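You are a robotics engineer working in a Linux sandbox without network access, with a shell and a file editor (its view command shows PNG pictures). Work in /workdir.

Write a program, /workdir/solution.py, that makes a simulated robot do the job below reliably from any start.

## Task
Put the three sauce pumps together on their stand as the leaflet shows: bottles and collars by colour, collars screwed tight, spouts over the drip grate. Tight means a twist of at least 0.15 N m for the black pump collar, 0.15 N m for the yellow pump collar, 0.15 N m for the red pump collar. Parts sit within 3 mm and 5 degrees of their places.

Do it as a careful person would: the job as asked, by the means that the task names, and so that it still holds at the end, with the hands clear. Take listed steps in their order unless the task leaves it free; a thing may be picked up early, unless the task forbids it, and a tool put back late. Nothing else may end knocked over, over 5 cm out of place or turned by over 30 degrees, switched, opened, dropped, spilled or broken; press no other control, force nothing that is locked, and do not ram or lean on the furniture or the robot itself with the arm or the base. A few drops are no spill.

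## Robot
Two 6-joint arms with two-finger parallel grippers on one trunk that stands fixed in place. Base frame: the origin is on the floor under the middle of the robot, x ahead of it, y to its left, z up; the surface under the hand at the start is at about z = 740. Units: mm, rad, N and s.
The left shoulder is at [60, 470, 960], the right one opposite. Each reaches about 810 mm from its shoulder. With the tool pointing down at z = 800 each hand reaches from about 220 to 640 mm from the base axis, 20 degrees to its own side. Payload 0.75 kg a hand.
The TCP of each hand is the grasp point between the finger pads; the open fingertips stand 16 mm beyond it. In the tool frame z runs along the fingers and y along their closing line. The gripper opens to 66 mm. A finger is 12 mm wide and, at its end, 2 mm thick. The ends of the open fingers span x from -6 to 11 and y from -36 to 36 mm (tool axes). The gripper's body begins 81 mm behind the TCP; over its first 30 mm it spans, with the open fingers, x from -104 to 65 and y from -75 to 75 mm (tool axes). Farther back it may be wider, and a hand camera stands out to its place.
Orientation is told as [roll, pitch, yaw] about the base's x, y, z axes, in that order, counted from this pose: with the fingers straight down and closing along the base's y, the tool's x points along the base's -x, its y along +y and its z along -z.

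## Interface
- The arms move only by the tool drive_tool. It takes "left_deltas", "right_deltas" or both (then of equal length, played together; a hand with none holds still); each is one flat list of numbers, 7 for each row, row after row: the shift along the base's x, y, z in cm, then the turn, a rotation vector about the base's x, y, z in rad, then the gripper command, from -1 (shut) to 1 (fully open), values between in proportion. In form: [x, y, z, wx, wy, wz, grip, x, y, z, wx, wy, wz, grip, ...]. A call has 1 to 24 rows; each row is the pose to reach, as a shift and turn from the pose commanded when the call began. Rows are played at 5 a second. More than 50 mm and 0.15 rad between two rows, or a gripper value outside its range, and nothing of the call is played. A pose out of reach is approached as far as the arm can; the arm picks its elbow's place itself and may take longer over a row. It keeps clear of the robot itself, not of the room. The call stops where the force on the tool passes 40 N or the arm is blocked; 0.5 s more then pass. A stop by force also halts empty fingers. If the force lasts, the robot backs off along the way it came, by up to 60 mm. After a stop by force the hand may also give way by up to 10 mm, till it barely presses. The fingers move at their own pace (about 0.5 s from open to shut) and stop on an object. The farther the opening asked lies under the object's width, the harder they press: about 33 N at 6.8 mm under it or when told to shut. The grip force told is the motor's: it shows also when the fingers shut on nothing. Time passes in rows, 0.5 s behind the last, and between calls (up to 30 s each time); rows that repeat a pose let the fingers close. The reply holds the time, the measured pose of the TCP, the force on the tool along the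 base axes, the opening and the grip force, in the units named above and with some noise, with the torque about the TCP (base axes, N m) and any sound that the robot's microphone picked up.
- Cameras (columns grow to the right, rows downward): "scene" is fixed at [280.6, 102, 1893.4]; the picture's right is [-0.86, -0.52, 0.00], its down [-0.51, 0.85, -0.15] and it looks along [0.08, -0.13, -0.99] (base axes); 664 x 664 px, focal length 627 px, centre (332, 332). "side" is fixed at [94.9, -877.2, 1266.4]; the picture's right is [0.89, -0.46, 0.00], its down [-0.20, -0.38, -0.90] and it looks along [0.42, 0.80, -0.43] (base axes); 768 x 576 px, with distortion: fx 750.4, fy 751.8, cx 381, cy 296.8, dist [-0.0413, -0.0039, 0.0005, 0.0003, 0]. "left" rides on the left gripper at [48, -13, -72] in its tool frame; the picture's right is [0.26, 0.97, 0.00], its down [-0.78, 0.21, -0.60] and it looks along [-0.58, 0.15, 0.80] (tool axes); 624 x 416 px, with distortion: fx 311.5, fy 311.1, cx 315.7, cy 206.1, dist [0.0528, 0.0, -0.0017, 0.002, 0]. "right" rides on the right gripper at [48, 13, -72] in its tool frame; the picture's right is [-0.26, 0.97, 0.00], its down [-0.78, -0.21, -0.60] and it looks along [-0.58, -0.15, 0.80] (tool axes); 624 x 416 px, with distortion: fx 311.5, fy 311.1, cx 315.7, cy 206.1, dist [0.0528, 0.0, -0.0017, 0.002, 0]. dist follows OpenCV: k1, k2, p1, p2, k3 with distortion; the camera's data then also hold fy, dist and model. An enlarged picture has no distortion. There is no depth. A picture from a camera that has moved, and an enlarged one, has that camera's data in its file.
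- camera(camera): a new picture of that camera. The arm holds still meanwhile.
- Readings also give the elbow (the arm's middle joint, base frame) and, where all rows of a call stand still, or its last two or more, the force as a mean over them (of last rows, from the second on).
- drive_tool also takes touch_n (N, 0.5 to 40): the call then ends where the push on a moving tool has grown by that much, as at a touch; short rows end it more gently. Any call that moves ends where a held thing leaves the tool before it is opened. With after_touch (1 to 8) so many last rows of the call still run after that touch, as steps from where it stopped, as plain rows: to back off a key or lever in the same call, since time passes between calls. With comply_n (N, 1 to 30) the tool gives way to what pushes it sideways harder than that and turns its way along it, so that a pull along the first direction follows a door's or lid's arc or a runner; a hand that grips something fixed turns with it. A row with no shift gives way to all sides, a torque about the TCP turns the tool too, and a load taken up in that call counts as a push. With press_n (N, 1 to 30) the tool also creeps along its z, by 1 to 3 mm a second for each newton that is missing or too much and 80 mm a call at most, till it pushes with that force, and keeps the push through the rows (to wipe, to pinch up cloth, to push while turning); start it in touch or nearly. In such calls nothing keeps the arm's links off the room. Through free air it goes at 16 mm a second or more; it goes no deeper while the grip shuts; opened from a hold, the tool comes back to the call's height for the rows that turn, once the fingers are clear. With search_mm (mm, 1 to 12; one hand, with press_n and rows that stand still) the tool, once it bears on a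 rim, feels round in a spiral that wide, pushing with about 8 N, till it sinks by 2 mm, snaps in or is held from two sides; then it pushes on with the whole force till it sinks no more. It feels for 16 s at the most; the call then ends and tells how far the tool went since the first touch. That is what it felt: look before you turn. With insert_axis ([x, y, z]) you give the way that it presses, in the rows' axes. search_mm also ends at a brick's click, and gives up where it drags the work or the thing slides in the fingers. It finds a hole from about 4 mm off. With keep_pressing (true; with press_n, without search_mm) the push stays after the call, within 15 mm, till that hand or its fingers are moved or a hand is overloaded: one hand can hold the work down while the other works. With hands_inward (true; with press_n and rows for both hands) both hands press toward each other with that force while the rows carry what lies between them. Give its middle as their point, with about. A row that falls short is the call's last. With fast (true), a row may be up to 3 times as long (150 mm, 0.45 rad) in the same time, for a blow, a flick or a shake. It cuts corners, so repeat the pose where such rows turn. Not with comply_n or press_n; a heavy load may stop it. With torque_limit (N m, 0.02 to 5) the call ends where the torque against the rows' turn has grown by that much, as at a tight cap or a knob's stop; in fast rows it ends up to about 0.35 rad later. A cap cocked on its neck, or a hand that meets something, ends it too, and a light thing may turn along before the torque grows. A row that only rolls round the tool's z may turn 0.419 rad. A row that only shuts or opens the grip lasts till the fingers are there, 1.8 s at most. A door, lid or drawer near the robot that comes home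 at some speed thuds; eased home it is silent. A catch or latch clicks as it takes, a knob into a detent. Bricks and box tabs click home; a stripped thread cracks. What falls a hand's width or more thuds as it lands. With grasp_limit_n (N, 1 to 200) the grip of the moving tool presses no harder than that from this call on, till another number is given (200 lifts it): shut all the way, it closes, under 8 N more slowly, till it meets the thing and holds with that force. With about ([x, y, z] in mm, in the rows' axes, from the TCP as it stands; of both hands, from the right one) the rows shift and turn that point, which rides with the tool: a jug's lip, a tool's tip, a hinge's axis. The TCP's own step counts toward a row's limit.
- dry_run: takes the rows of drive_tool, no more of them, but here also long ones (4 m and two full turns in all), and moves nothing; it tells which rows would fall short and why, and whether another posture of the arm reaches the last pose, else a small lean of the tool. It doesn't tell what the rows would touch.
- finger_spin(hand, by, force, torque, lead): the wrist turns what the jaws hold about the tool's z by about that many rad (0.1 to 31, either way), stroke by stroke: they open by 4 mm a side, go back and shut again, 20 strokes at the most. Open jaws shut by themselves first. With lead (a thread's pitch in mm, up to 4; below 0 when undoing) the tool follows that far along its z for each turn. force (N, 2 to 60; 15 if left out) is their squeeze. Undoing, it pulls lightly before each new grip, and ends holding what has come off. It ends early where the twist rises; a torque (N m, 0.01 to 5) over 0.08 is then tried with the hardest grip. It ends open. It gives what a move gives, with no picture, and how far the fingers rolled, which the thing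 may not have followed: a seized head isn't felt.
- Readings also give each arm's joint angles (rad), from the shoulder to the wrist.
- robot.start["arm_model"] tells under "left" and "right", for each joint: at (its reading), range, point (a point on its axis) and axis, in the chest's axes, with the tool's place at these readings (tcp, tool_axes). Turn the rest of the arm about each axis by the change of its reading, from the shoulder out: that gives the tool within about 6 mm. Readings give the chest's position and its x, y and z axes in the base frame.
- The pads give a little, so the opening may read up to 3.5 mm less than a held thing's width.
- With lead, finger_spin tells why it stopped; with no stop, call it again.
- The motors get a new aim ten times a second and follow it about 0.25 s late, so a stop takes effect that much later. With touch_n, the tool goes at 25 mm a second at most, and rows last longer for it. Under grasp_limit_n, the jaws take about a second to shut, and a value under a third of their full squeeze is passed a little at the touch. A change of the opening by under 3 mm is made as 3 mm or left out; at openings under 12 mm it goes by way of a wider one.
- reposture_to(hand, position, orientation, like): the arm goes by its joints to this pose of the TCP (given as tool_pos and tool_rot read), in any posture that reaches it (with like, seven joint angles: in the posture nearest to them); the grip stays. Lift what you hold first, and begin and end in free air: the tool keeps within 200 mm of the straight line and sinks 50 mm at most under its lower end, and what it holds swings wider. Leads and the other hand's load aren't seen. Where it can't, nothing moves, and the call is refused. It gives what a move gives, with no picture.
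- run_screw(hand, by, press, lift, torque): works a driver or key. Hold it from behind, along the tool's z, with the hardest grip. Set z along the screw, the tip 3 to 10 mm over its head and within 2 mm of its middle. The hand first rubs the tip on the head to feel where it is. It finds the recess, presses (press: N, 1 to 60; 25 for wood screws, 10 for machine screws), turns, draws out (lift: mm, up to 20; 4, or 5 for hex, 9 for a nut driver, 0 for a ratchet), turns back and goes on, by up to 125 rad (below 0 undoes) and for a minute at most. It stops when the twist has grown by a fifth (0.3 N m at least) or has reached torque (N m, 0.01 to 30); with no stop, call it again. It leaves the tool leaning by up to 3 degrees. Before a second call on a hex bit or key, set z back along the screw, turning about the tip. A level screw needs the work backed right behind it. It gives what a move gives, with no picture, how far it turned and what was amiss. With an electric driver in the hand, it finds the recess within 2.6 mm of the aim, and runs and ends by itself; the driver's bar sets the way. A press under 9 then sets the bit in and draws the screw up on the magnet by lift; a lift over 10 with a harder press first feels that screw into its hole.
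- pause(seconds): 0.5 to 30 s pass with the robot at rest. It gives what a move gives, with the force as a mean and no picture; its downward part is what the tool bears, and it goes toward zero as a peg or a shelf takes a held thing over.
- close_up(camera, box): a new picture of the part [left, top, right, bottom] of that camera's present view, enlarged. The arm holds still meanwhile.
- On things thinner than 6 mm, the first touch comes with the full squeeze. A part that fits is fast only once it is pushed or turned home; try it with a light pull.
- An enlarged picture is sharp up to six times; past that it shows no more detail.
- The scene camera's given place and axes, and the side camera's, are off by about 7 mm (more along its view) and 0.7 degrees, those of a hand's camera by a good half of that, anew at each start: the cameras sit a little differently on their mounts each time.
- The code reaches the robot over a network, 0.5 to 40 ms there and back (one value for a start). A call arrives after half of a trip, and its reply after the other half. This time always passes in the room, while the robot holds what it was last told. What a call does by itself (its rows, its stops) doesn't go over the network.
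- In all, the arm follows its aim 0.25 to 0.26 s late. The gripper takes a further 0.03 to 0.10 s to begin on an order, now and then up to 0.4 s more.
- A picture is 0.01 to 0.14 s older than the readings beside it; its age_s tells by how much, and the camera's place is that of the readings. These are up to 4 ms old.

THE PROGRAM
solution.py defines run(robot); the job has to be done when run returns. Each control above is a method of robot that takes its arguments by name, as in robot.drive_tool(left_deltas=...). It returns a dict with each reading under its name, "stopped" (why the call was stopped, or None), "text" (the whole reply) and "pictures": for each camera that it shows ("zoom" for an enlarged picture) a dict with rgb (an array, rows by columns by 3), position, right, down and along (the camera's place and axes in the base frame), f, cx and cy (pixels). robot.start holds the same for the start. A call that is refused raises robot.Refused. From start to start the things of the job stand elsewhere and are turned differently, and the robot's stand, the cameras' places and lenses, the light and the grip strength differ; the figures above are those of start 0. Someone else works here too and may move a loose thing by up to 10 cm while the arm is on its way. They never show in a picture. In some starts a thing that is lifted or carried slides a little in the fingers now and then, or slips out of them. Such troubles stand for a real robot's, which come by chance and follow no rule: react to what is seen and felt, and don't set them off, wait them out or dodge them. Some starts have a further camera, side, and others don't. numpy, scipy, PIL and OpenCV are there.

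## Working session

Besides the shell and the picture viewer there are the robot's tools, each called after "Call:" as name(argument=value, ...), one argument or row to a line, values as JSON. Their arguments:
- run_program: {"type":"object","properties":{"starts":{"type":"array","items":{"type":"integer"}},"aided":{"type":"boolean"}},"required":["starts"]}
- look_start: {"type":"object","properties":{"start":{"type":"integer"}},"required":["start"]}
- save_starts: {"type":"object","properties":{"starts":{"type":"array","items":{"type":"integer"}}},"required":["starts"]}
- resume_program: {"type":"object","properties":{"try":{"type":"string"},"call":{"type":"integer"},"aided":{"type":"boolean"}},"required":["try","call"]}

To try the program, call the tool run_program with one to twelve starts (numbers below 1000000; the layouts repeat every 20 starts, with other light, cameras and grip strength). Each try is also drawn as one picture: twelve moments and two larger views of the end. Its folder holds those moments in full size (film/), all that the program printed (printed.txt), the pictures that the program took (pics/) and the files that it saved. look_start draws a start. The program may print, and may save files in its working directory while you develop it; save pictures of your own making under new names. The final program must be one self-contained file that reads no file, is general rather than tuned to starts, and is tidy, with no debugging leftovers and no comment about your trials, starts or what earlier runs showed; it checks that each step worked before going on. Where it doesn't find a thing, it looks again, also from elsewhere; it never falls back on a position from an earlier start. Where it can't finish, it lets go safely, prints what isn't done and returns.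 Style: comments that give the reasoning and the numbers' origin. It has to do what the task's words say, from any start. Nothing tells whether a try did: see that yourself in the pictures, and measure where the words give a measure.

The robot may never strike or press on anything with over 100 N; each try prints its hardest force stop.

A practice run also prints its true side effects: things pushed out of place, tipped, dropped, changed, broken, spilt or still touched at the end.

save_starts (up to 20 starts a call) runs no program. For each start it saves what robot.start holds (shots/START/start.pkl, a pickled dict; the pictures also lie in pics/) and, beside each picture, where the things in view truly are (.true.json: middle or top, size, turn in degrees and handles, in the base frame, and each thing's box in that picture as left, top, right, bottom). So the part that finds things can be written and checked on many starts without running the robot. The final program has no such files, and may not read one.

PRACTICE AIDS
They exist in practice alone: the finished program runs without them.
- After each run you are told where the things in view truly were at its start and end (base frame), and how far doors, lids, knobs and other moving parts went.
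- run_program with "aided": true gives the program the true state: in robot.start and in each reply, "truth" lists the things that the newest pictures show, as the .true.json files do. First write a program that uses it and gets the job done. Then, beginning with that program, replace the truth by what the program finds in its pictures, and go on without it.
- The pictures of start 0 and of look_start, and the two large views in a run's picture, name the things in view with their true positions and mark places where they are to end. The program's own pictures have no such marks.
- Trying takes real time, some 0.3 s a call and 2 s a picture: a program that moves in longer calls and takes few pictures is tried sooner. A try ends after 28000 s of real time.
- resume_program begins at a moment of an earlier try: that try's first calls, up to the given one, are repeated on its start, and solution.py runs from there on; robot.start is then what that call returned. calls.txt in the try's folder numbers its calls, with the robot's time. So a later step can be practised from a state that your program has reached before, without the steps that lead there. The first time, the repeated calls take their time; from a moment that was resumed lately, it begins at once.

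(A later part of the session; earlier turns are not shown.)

```bash
cd /workdir; cat src/h_handling.py
```

```text
# ---------------------------------------------------------------------------
# Finding, taking and setting down loose things
# ---------------------------------------------------------------------------

def note(*words):
    pass


def show(name, pictures, shapes):
    pass


def checkpoint(job, name, **extra):
    pass


SPIN_REACH = 580.0  # from the shoulder's axis; the kinematics give 595 mm for a hand straight over a neck
ELBOW_ROOM = Shape([lathe((-1, 90), (1, 90))])


def untwisted(kind, T, like):
    """A round thing's pose, with the turn about its axis taken from another."""
    return T if kind.symmetry else pose(T[:3, 3], frame(T[:3, 2], like[:3, 0]))


class Handler:
    def __init__(self, robot):
        self.robot = robot
        self.arms = {hand: Arm(robot, hand) for hand in SIDE}
        self.scene = SceneCamera(robot)
        self.world = self.planner = None

    def prepare(self):
        follow_together({arm: [parked(hand)] for hand, arm in self.arms.items()})
        calibration = Calibration(self.scene, self.arms)
        calibration.run()
        self.world = World(self.scene, calibration.leaflet())
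        self.planner = Planner(self.world, self.arms)
        follow_together({arm: [parked(hand)] for hand, arm in self.arms.items()})

    def take_stock(self):
        """Find everything. The leaflet leaves the hands' heights open by a few mm; the stand's block settles them."""
        self.survey()
        for arm in self.arms.values():
            self.look_at(self.world.stand, [arm])
            arm.base_at_stand = arm.base

    def survey(self):
        self.planner.park(*self.arms.values())
        self.world.survey(self.scene.tiles(*EVERYWHERE), [arm.load for arm in self.arms.values()])
        note("survey", " ".join(f"{t.name}:{'-' if t.T is None else round(float(t.score), 2)}" for t in self.world.things[1:] if not t.fitted))

    def look_around(self, thing):
        """Seek a thing that the scene camera does not show with the hands' cameras, field by field."""
        world, kind = self.world, thing.kind
        fields = [np.array([x, y, TABLE]) for x in (320, 520, 720) for y in range(-500, 600, 200)]
        for field in sorted(fields, key=lambda field: norm(field[:2] - thing.zone.mean(0))):
            arm = self.arms["left" if field[1] > 0 else "right"]
            q, _ = self.planner.viewpoint(arm, field + block((-70, 70), (-70, 70), [10]), 280, 0.3)
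            if q is not None:
                self.planner.travel(arm, q)
                views = [from_above([picture], field[:2] - 230, field[:2] + 230, scale) for picture in [arm.picture(field, 140)] for scale in (2.0, 1.0)]
                world.find(views, [thing], field[:2] + [[-110], [110]], [*kind.rests, *kind.odd_rests], 0.33)
                note("look around", field, thing.T is not None and (thing.middle, thing.score))
                if thing.T is not None:
                    thing.score = 0.0
                    return
        world.doubted.clear()
        raise Trouble(f"no {thing.name} is in sight")

    def in_the_way(self, looker, *but):
        """All that may hide something from this hand's camera, except its own fingers."""
        loads = [arm.load for arm in self.arms.values()]
        held = [(arm.load.shape, arm.carried) for arm in self.arms.values() if arm.load and arm.load not in but]
        return self.world.shapes(*loads, *but) + held + self.planner.other(looker).body()[:4]

    def registered(self, looker, hosts, mouth, point, half):
        """A picture, moved along with the arm that took it so that the hosts are where it shows
        them; None if it does not show them. The cameras point up to a degree off; that turn is
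        kept for the next picture from nearly the same posture."""
        picture = looker.picture(point, half)
        q, R = looker.aim
        moved = min(np.abs(looker.q - q).max() / 0.3, 1) ** 0.5
        picture.move(turn_about(mouth, R if moved < 1 else np.eye(3)))
        for host in hosts:
            shape, others, first = host.kind.landmark, self.in_the_way(looker, host), host is hosts[0]
            if first:
                T = fit(shape, host.T, [picture], freedom(0.5 + 2.5 * moved, 0.002 + 0.01 * moved), others)
            else:
                T = polish(shape, host.T, [picture], freedom([0.5, 0.5, 0.2], 0.0005), others, (1.0, 0.7, 0.5, 0.4))
            score, M = picture.agreement(shape, T, others), host.T @ inverse(T)
            note("  register", looker.hand, host.name, round(score, 2), apply(M, mouth) - mouth, rotvec(M[:3, :3]) * 57)
            if first and score < 0.25:
                show("unregistered", [picture], [(shape, T)])
                return None
            if score >= 0.25:
                picture.move(M)
                looker.base = looker.base + apply(M, mouth) - mouth
        looker.base_at_stand = looker.base
        looker.aim = looker.q, picture.T[:3, :3] @ (looker.tool @ looker.mount)[:3, :3].T
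        return picture

    def miss(self, thing):
        self.world.doubted.append((thing.kind, thing.middle))
        thing.lose()
        raise Trouble(f"the {thing.name} is not where it was seen")

    def look_at(self, thing, arms):
        """Find how a loose thing lies by close pictures from two sides, or three if these leave doubt
        (for the stand, which lies flat, one does), all taken by the hand that has the best first view."""
        world, planner, shape = self.world, self.planner, thing.kind.landmark
        middle, pictures, score = world.low_middle(thing), [], 0.0
        marks = apply(thing.T, shape.core[:12]) + middle - thing.middle
        # What lies on a fitted bottle or on the stand is measured against that.
        hosts = [host for host in (*[world.fitted(BOTTLE, pump) for pump in POCKETS], world.stand)
                 if host and host is not thing and clearance([(shape, thing.T)], [(host.shape, host.T)], 5, 0) < 5][:1]
        for slant in 0.55, 0.7, 0.2:
            sights = [unit(middle - picture.eye) for picture in pictures]
            q, _, arm = min([(*planner.viewpoint(arm, marks, 130 + shape.radius, slant, unlike=sights, but=thing), arm) for arm in arms],
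                            key=lambda view: view[1])
            if q is None:
                raise Trouble(f"no hand can get a close look at the {thing.name}")
            planner.travel(arm, q)
            registered = hosts and self.registered(arm, hosts, middle, middle, max(shape.radius + 25, 65))
            pictures.append(registered or arm.picture(middle, shape.radius + 25))
            arms, others = [arm], world.shapes(thing) + planner.other(arm).body()
            if thing is world.stand:
                score, T = matched(STAND, thing.T, pictures, freedom([4, 4, 3], [0.003, 0.003, 0.03]), others)
            elif len(pictures) > 1:
                score, T = world.identify(thing, pictures, others)
            if score > 0.33:
                break
        note("look", thing.name, arm.hand, len(pictures), round(score, 2), apply(T, shape.middle), T[:3, 2], gap(thing.T, T) * [1, 1, 1, 57, 57, 57])
        show("look", pictures, [(shape, T)])
        if score < 0.2:
            self.miss(thing)
        # The hand's frame is tied to the scene camera's here, so that what lies around is where the hand
        # expects it. Of a difference in height, more than half comes from the depth in the close views.
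        off, thing.score = world.tie(thing, T) if thing.score else (np.zeros(3), 0.0)
        note("  tie", off, round(thing.score, 2), arm.base - SHOULDER[arm.hand])
        if thing.score < 0.25 or norm(off) > 11:  # then all that is known is that it is not sunk into its support
            sunk = (world.rested(thing, T, T[:3, 3] + 1e6 * Z) - T)[2, 3]
            off, thing.score = Z * sunk * (0 < sunk < 10 and not hosts), 0.0
        own = np.clip(arm.base + off * [1, 1, 1 if thing is world.stand else 0.4] - SHOULDER[arm.hand], -9, 9) + SHOULDER[arm.hand] - arm.base
        arm.base, T = arm.base + own, shifted(T, own * [1, 1, 0] + off * Z)
        for picture in pictures:
            picture.move(pose(own))
        if thing is not world.stand:
            thing.T, thing.guesses = levelled(thing.kind, T), [T]
        return pictures

    def recheck(self, arm, thing, earlier):
        """A last look, from where the hand goes in: there it errs as it will at the grasp. The
        earlier pictures, if they are this hand's, add the depth."""
        kind, earlier = thing.kind, [picture for picture in earlier if picture.hand == arm.hand]
        picture = arm.picture(thing.middle, kind.shape.radius + 18)
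        others = self.world.shapes(thing) + self.planner.other(arm).body()
        spread = looseness(kind, thing.T, [2, 2, 1.5] if earlier else [4, 4, 2], 1.0)
        score, T = matched(kind, thing.T, [picture], spread, others)
        if kind in LONG:
            score = min(score, picture.agreement(kind.token, T, others))
        note("recheck", thing.name, round(score, 2), gap(thing.T, T) * [1, 1, 1, 57, 57, 57])
        show("recheck", [picture], [(kind.landmark, T)])
        if score < 0.18:
            self.miss(thing)
        T = polish(kind.landmark, T, [picture, *earlier], spread, others, doubt=1.0)
        note("  both", gap(thing.T, T) * [1, 1, 1, 57, 57, 57])
        thing.T = untwisted(kind, T, thing.T)

    def take(self, plan, pictures):
        arm, thing = plan.arm, plan.thing
        tool = thing.T @ plan.entry
        note("take", thing.name, arm.hand, "cost", round(plan.cost, 2), "tool", tool[:3, 3], tool[:3, 2], "grasp", plan.grasp[:3, 3], plan.opening, round(norm(gap(plan.entry, plan.grasp)[3:]), 2))
        arm.opening = plan.opening
        self.planner.travel(arm, posture(arm.base, backed(tool, APPROACH)))
        self.recheck(arm, thing, pictures)
        tool = thing.T @ plan.entry
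        arm.straight(backed(tool, 14), pace=0.4)
        left = arm.close_in(tool, TIP, tool[:3, 2], stride=3)
        note("  miss", round(left, 1), gap(arm.tool, tool))
        if left > 4:
            self.draw_back(arm)
            thing.lose()
            raise Trouble(f"the fingers are held back {left:.0f} mm before the {thing.name}")
        if left > 0.7:  # fingertips that bear on something would drag as they close
            arm.nudge(np.r_[-(arm.pressing @ tool[:3, 2] + 1) * tool[:3, 2], 0, 0, 0])
        arm.grip(0)
        note("  width", arm.width, "of", plan.width)
        thing.score = 0.0
        # The pads give by 1 to 3.5 mm.
        if not max(plan.width - 3.6, EMPTY) < arm.width < plan.width + 2.5:
            thing.lose()
            raise Trouble(f"the fingers shut to {arm.width} mm on the {thing.name}, not to {plan.width}")
        # Closing has drawn the thing into the middle between the fingers.
        off = inverse(tool) @ arm.tool
        arm.load, arm.grasp, arm.held = thing, plan.grasp @ shifted(off, -Y * off[1, 3]), arm.width

    def lift(self, arm):
        """Straight up, till what the hand holds is clear of what it lay in."""
        around = self.world.shapes(arm.load)
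        arm.lift(next((h for h in APPROACH + 10 * np.arange(10)
                       if clearance([(arm.load.shape, shifted(arm.carried, Z * h))], around, 6) >= 6), APPROACH))

    def let_go(self, arm, sweep=False):
        """Open as wide as there is room, so that no finger drags the thing along, and draw back. In a sweep
        the thing, loose between the fingers, is first pushed to both sides, and drops off a rim that it rests on."""
        thing, width = arm.load, arm.width
        arm.relax()
        thing.loose_at(arm.carried)
        arm.load = None
        if sweep:
            arm.grip(min(width + 6, OPEN), grasp_limit_n=200)
            arm.wiggle(np.outer([3, 6, 6, 3, 0, -3, -6, -6, -3, 0, 0], unit(arm.tool[:3, 1] * [1, 1, 0])))
        for opening in np.minimum(width + np.array([20, 15, 10]), OPEN):
            if all(self.planner.hand_fits(arm, backed(arm.tool, back), opening, self.world.shapes(thing)) for back in (0, 20, APPROACH)):
                break
        arm.grip(opening, grasp_limit_n=200)
        self.draw_back(arm)

    def draw_back(self, arm):
        if path := arm.line(backed(arm.tool, APPROACH)) or arm.line(backed(arm.tool, 20)):
            arm.follow(path, pace=0.4)

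    def set_down(self, arm, target):
        """It may roll or tip over once it is let go, so it is found anew."""
        part = arm.load
        self.planner.travel(arm, posture(arm.base, shifted(target, Z * APPROACH) @ arm.grasp))
        arm.straight(shifted(target, Z * 10) @ arm.grasp, pace=0.4)
        arm.close_in(shifted(target, Z * -4) @ arm.grasp, stride=3, touch=6)
        self.let_go(arm)
        part.lose()
        self.survey()

    def put_aside(self, arm):
        """Set the load down on the table: flat if the hand can, else as it is held."""
        part = arm.load
        part.T = arm.carried
        for rests in part.kind.rests[:part.kind.flat], [part.T[2, :3]]:
            stops, costs = self.planner.stops(part, rests)
            target = self.planner.best_target(arm, stops, APPROACH, costs)
            if target is not None:
                return self.set_down(arm, target)
        raise Trouble(f"the {part.name} cannot be set down as it is held")

    def regrasp(self, part, targets=None, lift=0, keep_out=(), pictures=None):
        """Lay a part down elsewhere; or first, the one that is in the hand's way."""
        pictures = pictures or self.look_at(part, self.arms.values())
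        plan = self.planner.plan_by_table(part, targets, lift, keep_out)
        if plan is None:
            other = self.planner.hindrance(part, keep_out)
            note("hindrance", other.name)
            pictures = self.look_at(other, self.arms.values())
            plan = self.planner.plan_by_table(other, None, 0, [*keep_out, (ELBOW_ROOM, pose(part.middle))])
        if plan is None:
            raise Trouble(f"the {part.name} is hemmed in")
        self.take(plan, pictures)
        self.lift(plan.arm)
        self.set_down(plan.arm, plan.target)
        self.planner.detours += targets is not None

    # -- the stand -----------------------------------------------------------

    def reach_to_necks(self, T):
        necks = apply(T, [(*at, 0) for at in POCKETS.values()])
        return np.min([norm((necks - arm.base)[:, :2], axis=1) for arm in self.arms.values()], 0).max()

    def corridor(self, T):
        start = self.world.stand.T
        return [(STAND.shape, nudged(start, gap(start, T) * share)) for share in np.linspace(0.2, 1, 5)]

    def left_reaches(self, T, tilt):
        """Whether the hand on whose side the gutter and the grate lie reaches their place at this tilt or less."""
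        grasps = GUTTER.grasps()[0]
        tools = T @ pose([0, GUTTER_Y, PLATE]) @ grasps[grasps[:, 2, 2] < -np.cos(tilt)]
        return workable(posture(self.arms["left"].base, tools), 0.12).any()

    def stand_place(self, final):
        """Where to draw the stand, and the parts that lie in its way; None if it can stay. In its final
        place each neck must come under a hand that points straight down, for only so can a collar be spun.
        Before that it matters more that the left hand can put the gutter in. The nearer, the less
        turned and the easier to reach, the better."""
        world, here, places = self.world, self.world.stand.T, []
        too_far, one_handed = (np.inf, 0) if final else (2.5, 6)
        options = [((too_far if self.reach_to_necks(here) > SPIN_REACH else 0) + one_handed * (not self.left_reaches(here, 0.55)), None, [])]
        if options[0][0] == 0:
            return None, []
        for dx, dy, turn in itertools.product(np.arange(0, -250, -10), np.arange(-150, 151, 10), np.arange(-0.3, 0.31, 0.1)):
            T = nudged(here, [dx, dy, 0, 0, 0, turn])
            reach, overhang = self.reach_to_necks(T), -apply(inverse(world.front) @ T, STAND.shape.corners)[:, 0].min()
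            cost = too_far + 0.5 if reach > SPIN_REACH - 8 else max(reach - 555, 0) / 25
            if cost < np.inf and overhang < 40:
                cost += np.hypot(dx, dy) / 100 + 3 * abs(turn) + max(overhang, 0) / 10 + (one_handed + 1) * (not self.left_reaches(T, 0.4))
                places.append((cost, T))
        # A part is to be passed at 12 mm; or if it is nearer already, at a little more than now.
        rooms = {part: 2 + clearance([(part.shape, part.T)], [(STAND.shape, here)], 10, 0)
                 for part in world.parts if part.T is not None and not part.fitted}
        for cost, T in sorted(places, key=lambda place: place[0]):
            if len(options) < 60 and clearance([(STAND.shape, shifted(T, Z))], world.shapes(world.stand, *world.parts), 8, 0) >= 8:
                blockers = [part for part, room in rooms.items() if clearance([(part.shape, part.T)], self.corridor(T), room, 0) < room]
                options.append((cost + 1.5 * len(blockers) + self.planner.whim(T[:2, 3] / 40), T, blockers))
        cost, T, blockers = min(options, key=lambda option: option[0])
        if cost == np.inf:
            raise Trouble("there is no room for the stand within the hands' reach")
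        return T, blockers

    def place_stand(self, final):
        for _ in range(12):
            T, blockers = self.stand_place(final)
            if T is None:
                return
            note("stand to", T[:3, 3], gap(self.world.stand.T, T), self.reach_to_necks(T), [b.name for b in blockers])
            if blockers:
                self.regrasp(blockers[self.planner.mishaps % len(blockers)], keep_out=self.corridor(T))
            else:
                self.draw_stand(T)
        raise Trouble("the stand does not come near enough")

    def draw_stand(self, T):
        """The stand is too heavy to lift, but slides when it is drawn by a wall between its pockets.
        A hand that has to lie flat to reach it may bring it only part of the way."""
        stand, shares = self.world.stand, np.array([1, 0.75, 0.5, 0.3])
        legs = np.array([nudged(stand.T, gap(stand.T, T) * share) for share in shares])
        plan = self.planner.plan(stand, legs, extra=2 * (shares < 1) + 2 * (1 - shares))
        if plan is None:
            raise Trouble("no hand can draw the stand nearer")
        arm = plan.arm
        self.take(plan, self.look_at(stand, [arm]))
        goal = pose([*plan.target[:2, 3], arm.carried[2, 3]], plan.target[:3, :3]) @ arm.grasp
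        arm.straight(goal, pace=0.3)
        for _ in range(3):  # the soft arm stays behind its command by what it takes to draw the stand
            if norm(gap(arm.tool, goal)[:2]) > 4:
                arm.nudge(gap(arm.tool, goal) * [1, 1, 0, 0, 0, 0.5], rows=3)
        note("  drawn", gap(arm.tool, goal))
        self.let_go(arm)
        stand.lose()
        self.survey()
        note("stand at", stand.T[:3, 3], heading(stand.T[:3, 0]), self.reach_to_necks(stand.T))
```

```bash
cd /workdir; cat src/f_world.py; cat src/b_things.py
```

```text
# ---------------------------------------------------------------------------
# What lies where, as the scene camera shows it
# ---------------------------------------------------------------------------

# Rectangles of the table (lowest and highest x, y). A thing is first sought on the side on which
# it is laid out, or near where it was last seen, and then everywhere.
EVERYWHERE = np.array([[220.0, -600.0], [860.0, 640.0]])
MIDDLE, LEFT, RIGHT = np.array([[[340, -140], [640, 200]], [[270, 60], [830, 580]], [[240, -520], [800, 40]]], float)
BARE = np.array([[20.0, -585.0], [520.0, 640.0]])  # where things may be set down, from the middle of the table's front edge
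FLOOR = Shape([block((-200, 1), (-900, 900), (-1, 0))])  # what shows beyond the table's front edge


class Thing:
    def __init__(self, kind, tint, zone):
        self.kind, self.shape, self.zone = kind, kind.shape, zone
        self.colour = tint if kind in (BOTTLE, COLLAR) else None  # the pump that it is made for
        self.tint = "dull" if (kind, tint) == (COLLAR, "black") else tint
        self.name = f"{tint} {kind.name}" if self.colour else kind.name
        self.T = None       # its pose; None while it is not found
        self.lost = False   # its pose is in doubt, and kept only to steer clear of
        self.guesses = []   # other poses that the picture would allow
        self.score = 0.0    # how well the scene camera's picture fits; 0 if the pose is not from there
        self.pump = None    # the colour of the pump that it is part of
        self.fitted = False
        self.done = False   # a fitted collar is yet to be screwed down, and a head to be turned
        self.turned = 0.0   # by how much it has been screwed

    @property
    def middle(self):
        return apply(self.T, self.shape.middle)

    def lose(self):
        """It is to be sought anew, first within the 10 cm or so that it may have been moved."""
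        self.zone = np.clip(self.middle[:2] + [[-130], [130]], *EVERYWHERE)
        self.lost, self.fitted, self.done = True, False, False

    def loose_at(self, T):
        self.T, self.guesses, self.score, self.fitted, self.done = T, [T], 0.0, False, False


def levelled(kind, T):
    """A lying round thing's turn about its own axis is chosen so that its x is level."""
    level = np.cross(Z, T[:3, 2])
    return T if kind.symmetry or norm(level) < 0.3 else pose(T[:3, 3], frame(T[:3, 2], level))


@contextlib.contextmanager
def supposing(thing, T):
    """For planning: as if a thing lay at T, or with None, were gone."""
    real, thing.T = thing.T, T
    try:
        yield
    finally:
        thing.T = real


class World:
    def __init__(self, scene, leaflet):
        self.scene = scene
        self.leaflet, self.stand = Thing(LEAFLET, "any", None), Thing(STAND, "any", MIDDLE)
        self.rack, self.board = Thing(RACK, "wood", RIGHT), Thing(BOARD, "wood", LEFT)
        self.leaflet.T = leaflet
        self.parts = [Thing(GUTTER, "black", LEFT), Thing(GRATE, "grey", LEFT),
                      *[Thing(kind, colour, LEFT) for kind in (BOTTLE, COLLAR) for colour in POCKETS],
                      *[Thing(kind, tint, RIGHT) for kind, tint in ((BARREL, "grey"), (HEAD, "any"), (SPRING, "any")) for _ in POCKETS]]
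        self.things = [self.leaflet, self.stand, self.rack, self.board, *self.parts]
        self.view = None   # the table as the last survey showed it,
        self.stood = None  # and the stand's pose then
        self.front = None  # a pose on the table's front edge, with x onto the table
        self.doubted = []  # kinds and places at which a close look has not found them

    def shapes(self, *but):
        return [(thing.shape, thing.T) for thing in self.things if thing.T is not None and thing not in but]

    def fitted(self, kind, pump=None):
        return next((part for part in self.parts if part.fitted and part.kind is kind and part.pump == pump), None)

    def seat(self, kind, pump):
        return self.stand.T @ pose([*POCKETS.get(pump, (0, GUTTER_Y)), kind.seat])

    def doubts(self, kind, point):
        return sum(each is kind and norm((place - point)[:2]) < 12 for each, place in self.doubted)

    def in_sight(self, point):
        surveyed = np.all((point[..., :2] > EVERYWHERE[0] + 25) & (point[..., :2] < EVERYWHERE[1] - 25), -1)
        return surveyed & self.scene.whole.inside(self.scene.whole.pixels(point), 45)

    def in_rack(self, T):
        """Whether a thing stands in one of the rack's holes, which go down to its board."""
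        if self.rack.T is None or abs(T[2, 2]) < 0.98:
            return False
        holes = apply(self.rack.T, [(x, y, 0) for x, *_ in _rails for y in (-85, 0, 85)])
        return norm((holes - T[:3, 3])[:, :2], axis=1).min() < 9

    def rested(self, thing, T, eye):
        """One picture does not tell the height: T slid along the line of sight to the lowest
        place where the thing is clear of the table and of what is fixed on it."""
        ray = apply(T, thing.shape.middle) - eye
        ray = ray / ray[2]
        T = shifted(T, ray * (TABLE - lowest(thing.shape, T)))
        if thing not in self.parts:
            return T
        if thing.kind in (BARREL, HEAD, SPRING) and self.in_rack(T):
            return shifted(T, ray * 8)
        fixed = self.shapes(self.leaflet, *[part for part in self.parts if not part.fitted])
        for lift in range(0, 170, 2):
            there = shifted(T, ray * lift)
            depth = -clearance([(thing.shape, there)], fixed, 0)
            # What cuts a little into a wall lies beside it, not on top of it.
            if depth < 1.2 or (depth < 4 and any(clearance([(thing.shape, shifted(there, 3 * way))], fixed, 0) > -1.2
                                                 for way in (X, Y, -X, -Y))):
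                return there
        return T

    def judged(self, view, thing, T):
        """How well a pose explains the picture's edges and colours; 0.35 and more is good."""
        part = view.around(apply(T, thing.shape.middle), thing.shape.radius + 8)
        off_colour = 1 - part.tinted(thing.tint, part.pixels(apply(T, thing.shape.core))).mean()
        if thing not in self.parts:  # what lies on a board covers up to half of it
            off_colour = max(2 * off_colour - 1, 0)
        return part.evidence(thing.shape, T, self.shapes(thing)) - 0.4 * off_colour

    def refined(self, view, thing, T):
        tilt = 0.001 if thing not in self.parts else 0.02 if thing.shape.radius > 100 else 0.18
        spread = freedom([2.5, 2.5, 0.01], [tilt, tilt, min(4 / thing.shape.radius, 0.6)])
        return self.rested(thing, fit(thing.shape, self.rested(thing, T, view.eye), [view], spread, self.shapes(thing)), view.eye)

    def find_front(self, view):
        """The table's front edge: the first straight line before the boards with a step in colour along
        most of its length. (The joints of the floor's tiles make stronger ones farther out.)"""
        boards = np.array([thing.T[:3, 3] for thing in (self.board, self.rack)])
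        turns = heading(boards[0] - boards[1]) - np.pi / 2 + np.arange(-0.15, 0.15, 0.005)
        lines = np.array([[pose(boards.mean(0) - rz(a) @ X * out, rz(a)) for a in turns] for out in range(170, 260, 2)])
        sides = block((-2.5, 2.5), np.arange(-440, 440, 10), [0]).reshape(2, -1, 3)
        u, v = np.clip(view.pixels([apply(T, sides) for T in np.concatenate(lines)]), 0, view.size - 1).astype(int).T
        colours = np.log(view.rgb[v, u] + 25.0)
        steps = np.percentile(norm(colours[:, 0] - colours[:, 1], axis=-1), 30, axis=0).reshape(len(lines), -1)
        first = np.argmax(steps.max(1) > min(0.17, steps.max() / 2))
        self.front = np.concatenate(lines[first:first + 4])[steps[first:first + 4].argmax()]

    def account(self, views):
        """Tell the views which edges belong to what has been found, or to the floor."""
        for view in views:
            view.known = self.shapes(self.leaflet, *self.parts)
            view.covered = self.shapes(self.stand, self.rack, self.board) + [(FLOOR, self.front)] * (self.front is not None) + view.blockers

    def spots(self, view, thing, zone, rests):
        """The likeliest places in a rectangle, best first."""
        counts = np.ceil((zone[1] - zone[0]) / (300 if thing.shape.radius > 60 else 200)).astype(int)
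        cell, found = (zone[1] - zone[0]) / counts, []
        for index in np.ndindex(*counts):
            found += spot(view, thing.kind, thing.tint, rests, zone[0] + cell * np.add(index, 0.5), cell.max() / 2, 6)
        return [T for _, T in sorted(found, key=lambda f: -f[0])]

    def fresh(self, view, thing, poses):
        """Those of the poses that are not on a thing found, a place doubted twice, or one just given."""
        places = []
        for T in poses:
            middle, core = apply(T, thing.shape.middle), apply(T, thing.shape.core)
            if thing not in self.parts and any(norm(middle - other[:3, 3]) < 150 for _, other in self.shapes(thing, self.leaflet, *self.parts)):
                continue
            if self.doubts(thing.kind, middle) < 2 and all(norm((middle - place)[:2]) > 12 for place in places):
                beneath = view.on_plane(view.pixels(core), Z * (TABLE - 20))
                if hidden(beneath, view.eye, view.covered).mean() < 0.3:
                    places.append(middle)
                    yield T

    def find(self, views, things, zone, rests, enough):
        """Give these like things the best places in the zone, one after the other."""
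        fine, rough = views[0], views[int(things[0].shape.radius > 60)]
        self.account(views)
        spots = self.spots(rough, things[0], zone, rests)
        for thing in things:
            kind = thing.kind
            guesses = [self.refined(fine, thing, T) for T in itertools.islice(self.fresh(fine, thing, spots), 3)]
            scores = [self.judged(fine, thing, T) for T in guesses]
            if max(scores, default=0) < 0.6 * enough:
                return
            guesses, scores = [guesses[np.argmax(scores)]], [max(scores)]
            if thing in self.parts:
                # The place is sure sooner than the way it lies, so the other ways are tried there.
                ways = spot(rough, kind, thing.tint, [*kind.rests, *kind.odd_rests * int(scores[0] < 0.55)],
                            apply(guesses[0], kind.shape.middle)[:2], min(0.6 * kind.shape.radius + 4, 36), 1)
                guesses += [self.refined(fine, thing, T) for _, T in sorted(ways, key=lambda f: -f[0])[:5]]
                scores += [self.judged(fine, thing, T) for T in guesses[1:]]
            if max(scores) < enough:
                return
            thing.score, thing.guesses = max(scores), [guesses[k] for k in np.argsort(scores)[::-1] if scores[k] > 0.6 * max(scores)]
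            thing.T = levelled(kind, thing.guesses[0])
            if self.front is None and self.board.T is not None and self.rack.T is not None:
                self.find_front(views[1])
            self.account(views)

    def seek(self, views, things):
        for everywhere, odd, enough in ((False, False, 0.3), (False, True, 0.25), (True, False, 0.3), (True, True, 0.2)):
            for _, group in itertools.groupby(things, lambda thing: (thing.kind, thing.tint)):
                lost = [thing for thing in group if thing.T is None]
                if lost:
                    zones, kind = np.vstack([thing.zone for thing in lost]), lost[0].kind
                    self.find(views, lost, EVERYWHERE if everywhere else np.array([zones.min(0), zones.max(0)]),
                              [*kind.rests, *kind.odd_rests * odd], enough if kind.odd_rests else 0.2)

    def low_middle(self, thing):
        """A wrong way of lying makes the scene camera put a thing too high; this is halfway down from there."""
        eye = self.scene.whole.eye
        return thing.middle - (eye - thing.middle) / (eye - thing.middle)[2] * (lowest(thing.shape, thing.T) - TABLE) / 2

    def identify(self, thing, pictures, others):
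        """How well, and in which pose, a loose thing fits close pictures from different sides. Besides
        the scene camera's guesses, all its ways of lying are tried in each picture. Lying flat on
        its support is the favoured explanation; any other must explain a seventh more."""
        kind, shape, fits = thing.kind, thing.shape, []
        starts = [(T, self.scene.whole.eye) for T in thing.guesses]
        for picture in pictures:
            place = picture.on_plane(picture.pixels(self.low_middle(thing)), Z * (TABLE + shape.half.min() + 5))[:2]
            view = from_above([picture], place - shape.radius - 80, place + shape.radius + 80, 2.0 if shape.radius < 60 else 1.0)
            ways = sorted(spot(view, kind, "any", [*kind.rests, *kind.odd_rests], place, 20 + min(shape.radius / 2, 20), 1), key=lambda way: -way[0])
            starts += [(self.rested(thing, T, picture.eye), picture.eye) for _, T in ways[:5]]
        for guess, eye in starts:
            # A guess is least sure along the line of sight that it comes from.
            loose = looseness(kind, guess, 0, 4 if shape.radius > 100 else 6, 0.3)
            loose[:3, :3] = frame(apply(guess, shape.middle) - eye, X) * [3.5, 3.5, 6]
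            flat = freedom([3.5, 3.5, 1.5], [0.003, 0.003, min(5 / shape.radius, 0.3)])
            for spread, favour in [(loose, 0.87), (flat, 1.0)][:1 + (np.abs(guess[2, :3]).max() > 0.999)]:
                score, T = matched(kind, guess, pictures, spread, others)
                fits.append((favour * score, T, spread, favour))
        if kind is SPRING:  # it is nearly as wide as long, so its place is found sooner than its axis
            best = max(fits, key=lambda f: f[0])[1]
            for R in np.eye(3), *[rz(a) @ ry(np.pi / 2) for a in np.arange(4) * np.pi / 4]:
                score, T = matched(kind, pose(apply(best, shape.middle), R) @ pose(-shape.middle), pictures, flat, others)
                fits.append((score, T, flat, 1.0))
        twins = [part.middle for part in self.parts if part.fitted and part.kind is kind]
        fits = [(f[0] * all(norm(apply(f[1], shape.middle) - twin) > 12 for twin in twins), *f[1:]) for f in fits]
        # The best few are fitted once more, with the edges that show in their new poses.
        for _, guess, spread, favour in sorted((f for f in fits if f[0] > 0), key=lambda f: -f[0])[:4]:
            score, T = matched(kind, guess, pictures, spread * 0.6, others)
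            fits.append((favour * score, T, spread, favour))
        note("  identify", np.sort([f[0] for f in fits])[::-1][:8])
        return max(fits, key=lambda f: f[0])[:2]

    def tie(self, thing, T):
        """The shift that puts a pose, as a hand's camera found it, where the scene camera last showed
        the thing, and at rest; and how well it fits there."""
        spread = freedom([3, 3, 0.01], 0.001)
        there = self.rested(thing, fit(thing.shape, T, [self.view], spread, self.shapes(thing)), self.view.eye)
        return apply(there, thing.shape.middle) - apply(T, thing.shape.middle), self.judged(self.view, thing, there)

    def survey(self, pictures, but=()):
        """Check that each thing is where it was, and seek those that are not."""
        views = [from_above(pictures, EVERYWHERE[0] - 30, EVERYWHERE[1] + 30, scale) for scale in (2.0, 1.0)]
        self.view = views[0]
        loose = [thing for thing in (self.rack, self.board, *self.parts) if not thing.fitted and thing not in but]
        for thing in loose:
            if thing.T is not None and thing.score and self.judged(views[0], thing, thing.guesses[0]) < 0.7 * thing.score:
                thing.lose()
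        for thing in self.things:
            thing.T, thing.lost = None if thing.lost else thing.T, False
        self.follow_stand(views)
        self.seek(views, loose)
        self.view.known, self.view.covered = [], []

    def follow_stand(self, views):
        """What is fitted goes along with it. It fits with 0.7 where it is, but with up to 0.4 one pocket off."""
        stand, riders = self.stand, {part: part.T for part in self.parts if part.fitted}
        T = None if stand.T is None else self.refined(views[0], stand, stand.T)
        score = 0.0 if T is None else self.judged(views[0], stand, T)
        if score < 0.5:
            for thing in (stand, *riders):
                thing.T = None
            self.seek(views, [stand])
            if score < 0.25 or (stand.T is not None and stand.score > score):
                T = stand.T
        # Seen between the bottles, its place is less sure than it was; 2 mm count as no change.
        stand.T = self.stood if T is None or (riders and norm(gap(self.stood, T) * [1, 1, 1, 0, 0, 130]) < 2) else T
        for part, before in riders.items():
            part.T = stand.T @ inverse(self.stood) @ before
        self.stood = stand.T
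        if T is None:
            raise Trouble("the stand is not in sight")


# ---------------------------------------------------------------------------
# The things of the job, with the sizes measured in enlarged pictures of them.
# Each has its origin under its middle, and z up as it stands when fitted.
# ---------------------------------------------------------------------------

ROUND = [rz(a) @ Y for a in np.arange(36) * np.pi / 18]  # closing lines across something round


class Kind:
    """symmetry is how often the shape repeats in a turn about z (0: it is round).
    A rest is a direction of the thing that may point up as it lies about; odd rests are rarer.
    The first rests, flat in number, are those on the bare table.
    A grip is a point, the closing lines through it, the width there, how far the fingertips
    go beyond the point, and a cost. Odd grips only serve to lay a thing down better.
    seat is the height of the fitted thing over the table, mouth how far above that it meets
    the opening that it goes into, and entry how deep it must be in before it is let go.
    The landmark is the part of the shape whose edges are trusted in a close look, the token a
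    part that the thing it goes into cannot be mistaken for, and the body what fingers meet."""

    def __init__(self, name, shape, symmetry, rests, odd_rests=(), grips=(), odd_grips=(), flat=1, seat=0.0, mouth=0.0, entry=0.0,
                 landmark=None, token=None, body=None):
        self.name, self.shape, self.symmetry, self.rests, self.odd_rests = name, shape, symmetry, rests, odd_rests
        self.landmark, self.token, self.body = landmark or shape, token or shape, body or shape
        self.grips, self.odd_grips = grips, odd_grips
        self.flat, self.seat, self.mouth, self.entry = flat, seat, mouth, entry

    @functools.cache
    def grasps(self, odd=False):
        """The tool's poses in the thing's frame, pointed in steps of 10 degrees about each closing
        line, and for each of them the width and the cost. Those are left out in which the
        hand would meet another part of the thing first."""
        poses, numbers, own = [], [], [(self.body, np.eye(4))]
        for point, lines, width, depth, cost in [*self.grips, *self.odd_grips * odd]:
            for a in np.arange(36) * np.pi / 18:
                for y in lines:
                    R = frame(y, Z if abs(y[2]) < 0.9 else Y)[:, [1, 2, 0]] @ ry(a)
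                    T = pose(point + R @ (Z * depth - TIP), R)
                    if self.symmetry or lines is not ROUND or y is lines[0]:  # else it is the same all round
                        free = clearance(gripper(T, width + 1), own, 0, -np.inf) >= 0
                    if free:
                        poses.append(T)
                        numbers.append((width, cost))
        return np.array(poses), *np.transpose(numbers)

    def turns(self, free=False):
        """The turns about z that leave it as it is; if free, any."""
        count = 18 if free or not self.symmetry else self.symmetry
        turns = np.array([pose(R=rz(2 * np.pi * k / count)) for k in range(count)])
        if self.shape.ribbed:  # a spring may also go in end for end
            return np.vstack([turns, turns @ pose(2 * self.shape.middle, rx(np.pi))])
        return turns


def by_rim(radius, z, thickness, depth, cost):
    """Grips all round a disc, with the fingers on its two faces."""
    return [(line * radius + Z * z, [Z, -Z], thickness, depth, cost) for line in ROUND[::2]]


def leaning(*degrees):
    return [ry(rad(d)) @ Z for d in degrees]


POCKETS = {"black": (-85, 28.5), "yellow": (0, 28.5), "red": (85, 28.5)}  # as on the leaflet and the labels
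PLATE, BLOCK_TOP, GUTTER_Y, NECK_TOP = 6.0, 34.0, -43.5, 108.0
PITCH, THREAD = 3.0, 6.0  # a collar laid on its neck goes down 6 mm in two turns

# The plate and the gutter's frame are bright metal, whose highlights shift their edges.
_block = slab(PLATE, BLOCK_TOP, (128, 37), 5, (0, 28.5))
_pockets = [ring(BLOCK_TOP, 4.7, (28, 28), at) for at in POCKETS.values()]
_frame = [block((-114.5, 114.5), (GUTTER_Y + 19 * s, GUTTER_Y + 21.5 * s), (PLATE, 10)) for s in (1, -1)]
_frame += [block((112 * s, 114.5 * s), (GUTTER_Y - 19, GUTTER_Y + 19), (PLATE, 10)) for s in (1, -1)]
_walls = [block((-128, 128), ys, (PLATE, BLOCK_TOP)) for ys in ((-8.5, 0.5), (56.5, 65.5))]
_walls += [block(xs, (0, 57), (PLATE, BLOCK_TOP)) for xs in ((-128, -113), (-57, -28), (28, 57), (113, 128))]
_plate = block((-130, 130), (-67, 67), (0, PLATE))
STAND = Kind("stand", Shape([_plate, _block, *_frame], _pockets), 1, [Z],
             grips=[((x, y, z), [X, -X], 29, 4, (z - 24) / 10 + abs(y - 28.5) / 50)
                    for x in (-42.5, 42.5) for y in (17, 28.5, 40) for z in (24, 28)],
             landmark=Shape([_block], _pockets), body=Shape([_plate, *_walls, *_frame]))

# The gutter's long edges fit anywhere along its length; only its ends tell where it is.
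_gutter = functools.partial(Shape, [np.vstack([ring(0, 2, (110.1, 17.1)), slab(1, 16, (111, 18), 3), ring(17, 2, (110.1, 17.1))])],
                            [ring(17, 1.5, (108.4, 15.4))], blur=0.4)
GUTTER = Kind("gutter", _gutter(), 2, [Z], [Y],
              [((0, 0, 13), [Y, -Y], 36, 3.5, 0)],
              [((x, 0, z), lines, width, 2.5, 0.5 + abs(x) / 50) for x in (-35, 0, 35)
               for z, lines, width in ((13, [Y, -Y], 36), (4, [Y, -Y], 36), (8.5, [Z, -Z], 17))],
              seat=PLATE, mouth=4, entry=3.5, landmark=_gutter(sides=0.3), token=_gutter(sides=0))

_knob, _holes = slab(3, 21, (12, 4), 1.2), [ring(3, 6, at=(28 * k, 0)) for k in (-3, -2, -1, 1, 2, 3)]
GRATE = Kind("grate", Shape([slab(0, 3, (107, 14), 3), _knob], _holes), 2, [Z], [(0, 0.87, -0.5), (0, 0.42, 0.9)],
             [((0, 0, 13), [Y, -Y], 10, 5, 0)], [((0, 0, 14), [X, -X], 24, 3, 0.5)],
             seat=PLATE + 12, mouth=5, entry=3, token=Shape([_knob], _holes))

BOTTLE = Kind("bottle", Shape(
    [np.vstack([ring(0, 6.5, (25, 25)), slab(2.5, 81.5, (27.5, 27.5), 8), ring(84.5, 8, (22, 22))]),
     lathe((82, 14.5), (102, 14.5))], [ring(102, 10.75)]), 4, [Z, X],
    [rz(a) @ up for up in leaning(10) for a in np.arange(8) * np.pi / 4] + leaning(84, 96),
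    [((0, 0, 68), [X, Y, -X, -Y], 55, 6, 0), ((0, 0, 94), ROUND, 29, 5, 0.6)],
    [((0, 0, z), [X, Y, -X, -Y], 55, 4, 0.5) for z in (30, 50, 74)], flat=2, seat=PLATE, mouth=28, entry=12)

_flange, _bore = lathe((90, 13.5), (93, 13.5)), [ring(93, 6.65)]
FLANGE = Shape([_flange], _bore)
BARREL = Kind("barrel", Shape([lathe((0, 4), (50, 4)), lathe((50, 4), (56, 10), (90, 10)), _flange], _bore),
              0, leaning(86, 0, 55, 120), leaning(25, 40, 70, 103, 135, 150, 180),
              [((0, 0, z), ROUND, 20, 4.5, (76 - z) / 30) for z in (66, 71, 76)] + [((0, 0, 91.5), ROUND, 27, 7, 0.5)],
              [((0, 0, z), ROUND, 8, 2, 0.5 + (42 - z) / 40) for z in (15, 30, 42)] + [((0, 0, z), ROUND, 20, 1.5, 0.5) for z in (61, 72)]
              + by_rim(12.5, 91.5, 3, 1.3, 2),
              seat=NECK_TOP - 90, mouth=90, entry=55)

SPRING = Kind("spring", Shape([lathe((0, 4.5), (0.5, 5.5), (1.5, 6), (20.5, 6), (21.5, 5.5), (22, 4.5))], ribbed=True), 0, [Z, X],
              leaning(45), [((0, 0, z), ROUND, 12, depth, cost) for z in (5.5, 16.5) for depth, cost in ((3.5, 0), (1, 0.4))],
              [((0, 0, 11), [Z, -Z], 22, 2, 0.5), ((0, 0, 11), ROUND, 12, 1, 0.3)], flat=2, seat=NECK_TOP + 3 - 33, mouth=33, entry=5,
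              landmark=Shape([lathe((0, 5.4), (0.6, 6), (21.4, 6), (22, 5.4))], [ring(0, 4.7), ring(22, 4.7)], blur=0.3))

COLLAR = Kind("collar", Shape([lathe((0, 18.6), (17, 18.6)), lathe((17, 9.7), (24, 9.7))],
                              [ring(24, 6.5), ring(0, 15)]), 0, [Z], [X, -Z, *leaning(15)],
              [((0, 0, 10), ROUND, 37.2, 5, 0)], [((0, 0, 21), ROUND, 19.4, 2, 0.5)], seat=NECK_TOP + 3 - 14, mouth=14, entry=7)

COLLAR_FROM_ABOVE = Shape([lathe((0, 18.1), (17, 18.1)), lathe((17, 9.7), (24, 9.7))], blur=0.25)  # its flutes blur into this

# The spout points along -y, as it does on the stand.
_stem, _cap = lathe((0, 4.8), (1.2, 6), (45.3, 6)), lathe((45.3, 11.8), (46.5, 13), (58.8, 13), (60, 11.8))
_spout = [rod((0, -10, 52.3), (0, -62, 52.3), 3.4), rod((0, -62, 52.3), (0, -69.4, 43.4), 3.4)]
CAP, SPOUT, CAP_FACE = Shape([_cap], blur=0.25), Shape(_spout, blur=0.25), Shape([lathe((59.9, 11), (60, 11))])
HEAD = Kind("head", Shape([_stem, _cap, *_spout], blur=0.25), 1, [(1, 0.15, 0.15), (-1, 0.15, 0.15), Z],
            [d for d in itertools.product((-1, 0, 1), repeat=3) if any(d)],
            [((0, 0, 53), [rz(rad(a)) @ x for a in (0, -15, 15, -30, 30) for x in (X, -X)], 26, 5, 0)]
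            + [((0, 0, z), ROUND, 12, 3.5, 0.3 + (34 - z) / 30) for z in (22, 26, 30, 34)]
            + [((0, y, 52.3), [rx(np.pi / 2) @ line for line in ROUND], 6.8, 3, 0.9) for y in (-28, -42)],
            by_rim(10, 52.6, 14.7, 2.5, 0.7),
            flat=2, seat=SPRING.seat + 22, mouth=21, entry=6)

LONG = GUTTER, GRATE

BOARD = Kind("board", Shape([slab(0, 8, (160, 135), 14.5)]), 2, [Z])

_rails = ((90, 15, 38, 4.3), (20, 15, 30, 6.4), (-109, 12.5, 12, 6.4))  # x, half width, top, holes' radius
RACK = Kind("rack", Shape(
    [slab(0, 8, (160, 135), 14.5)] + [block((x - w, x + w), (-115, 115), (8, top)) for x, w, top, _ in _rails],
    [ring(top, r, at=(x, y)) for x, _, top, r in _rails for y in (-85, 0, 85)]), 1, [Z])

# An A3 sheet that leans back at 60 degrees on a prop; the origin is the middle of its foot.
LEAFLET = Kind("leaflet", Shape([np.vstack([block((0, 220), (-220, 220), [0]), block([149], (-220, 220), [257])])]), 1, [Z])
```

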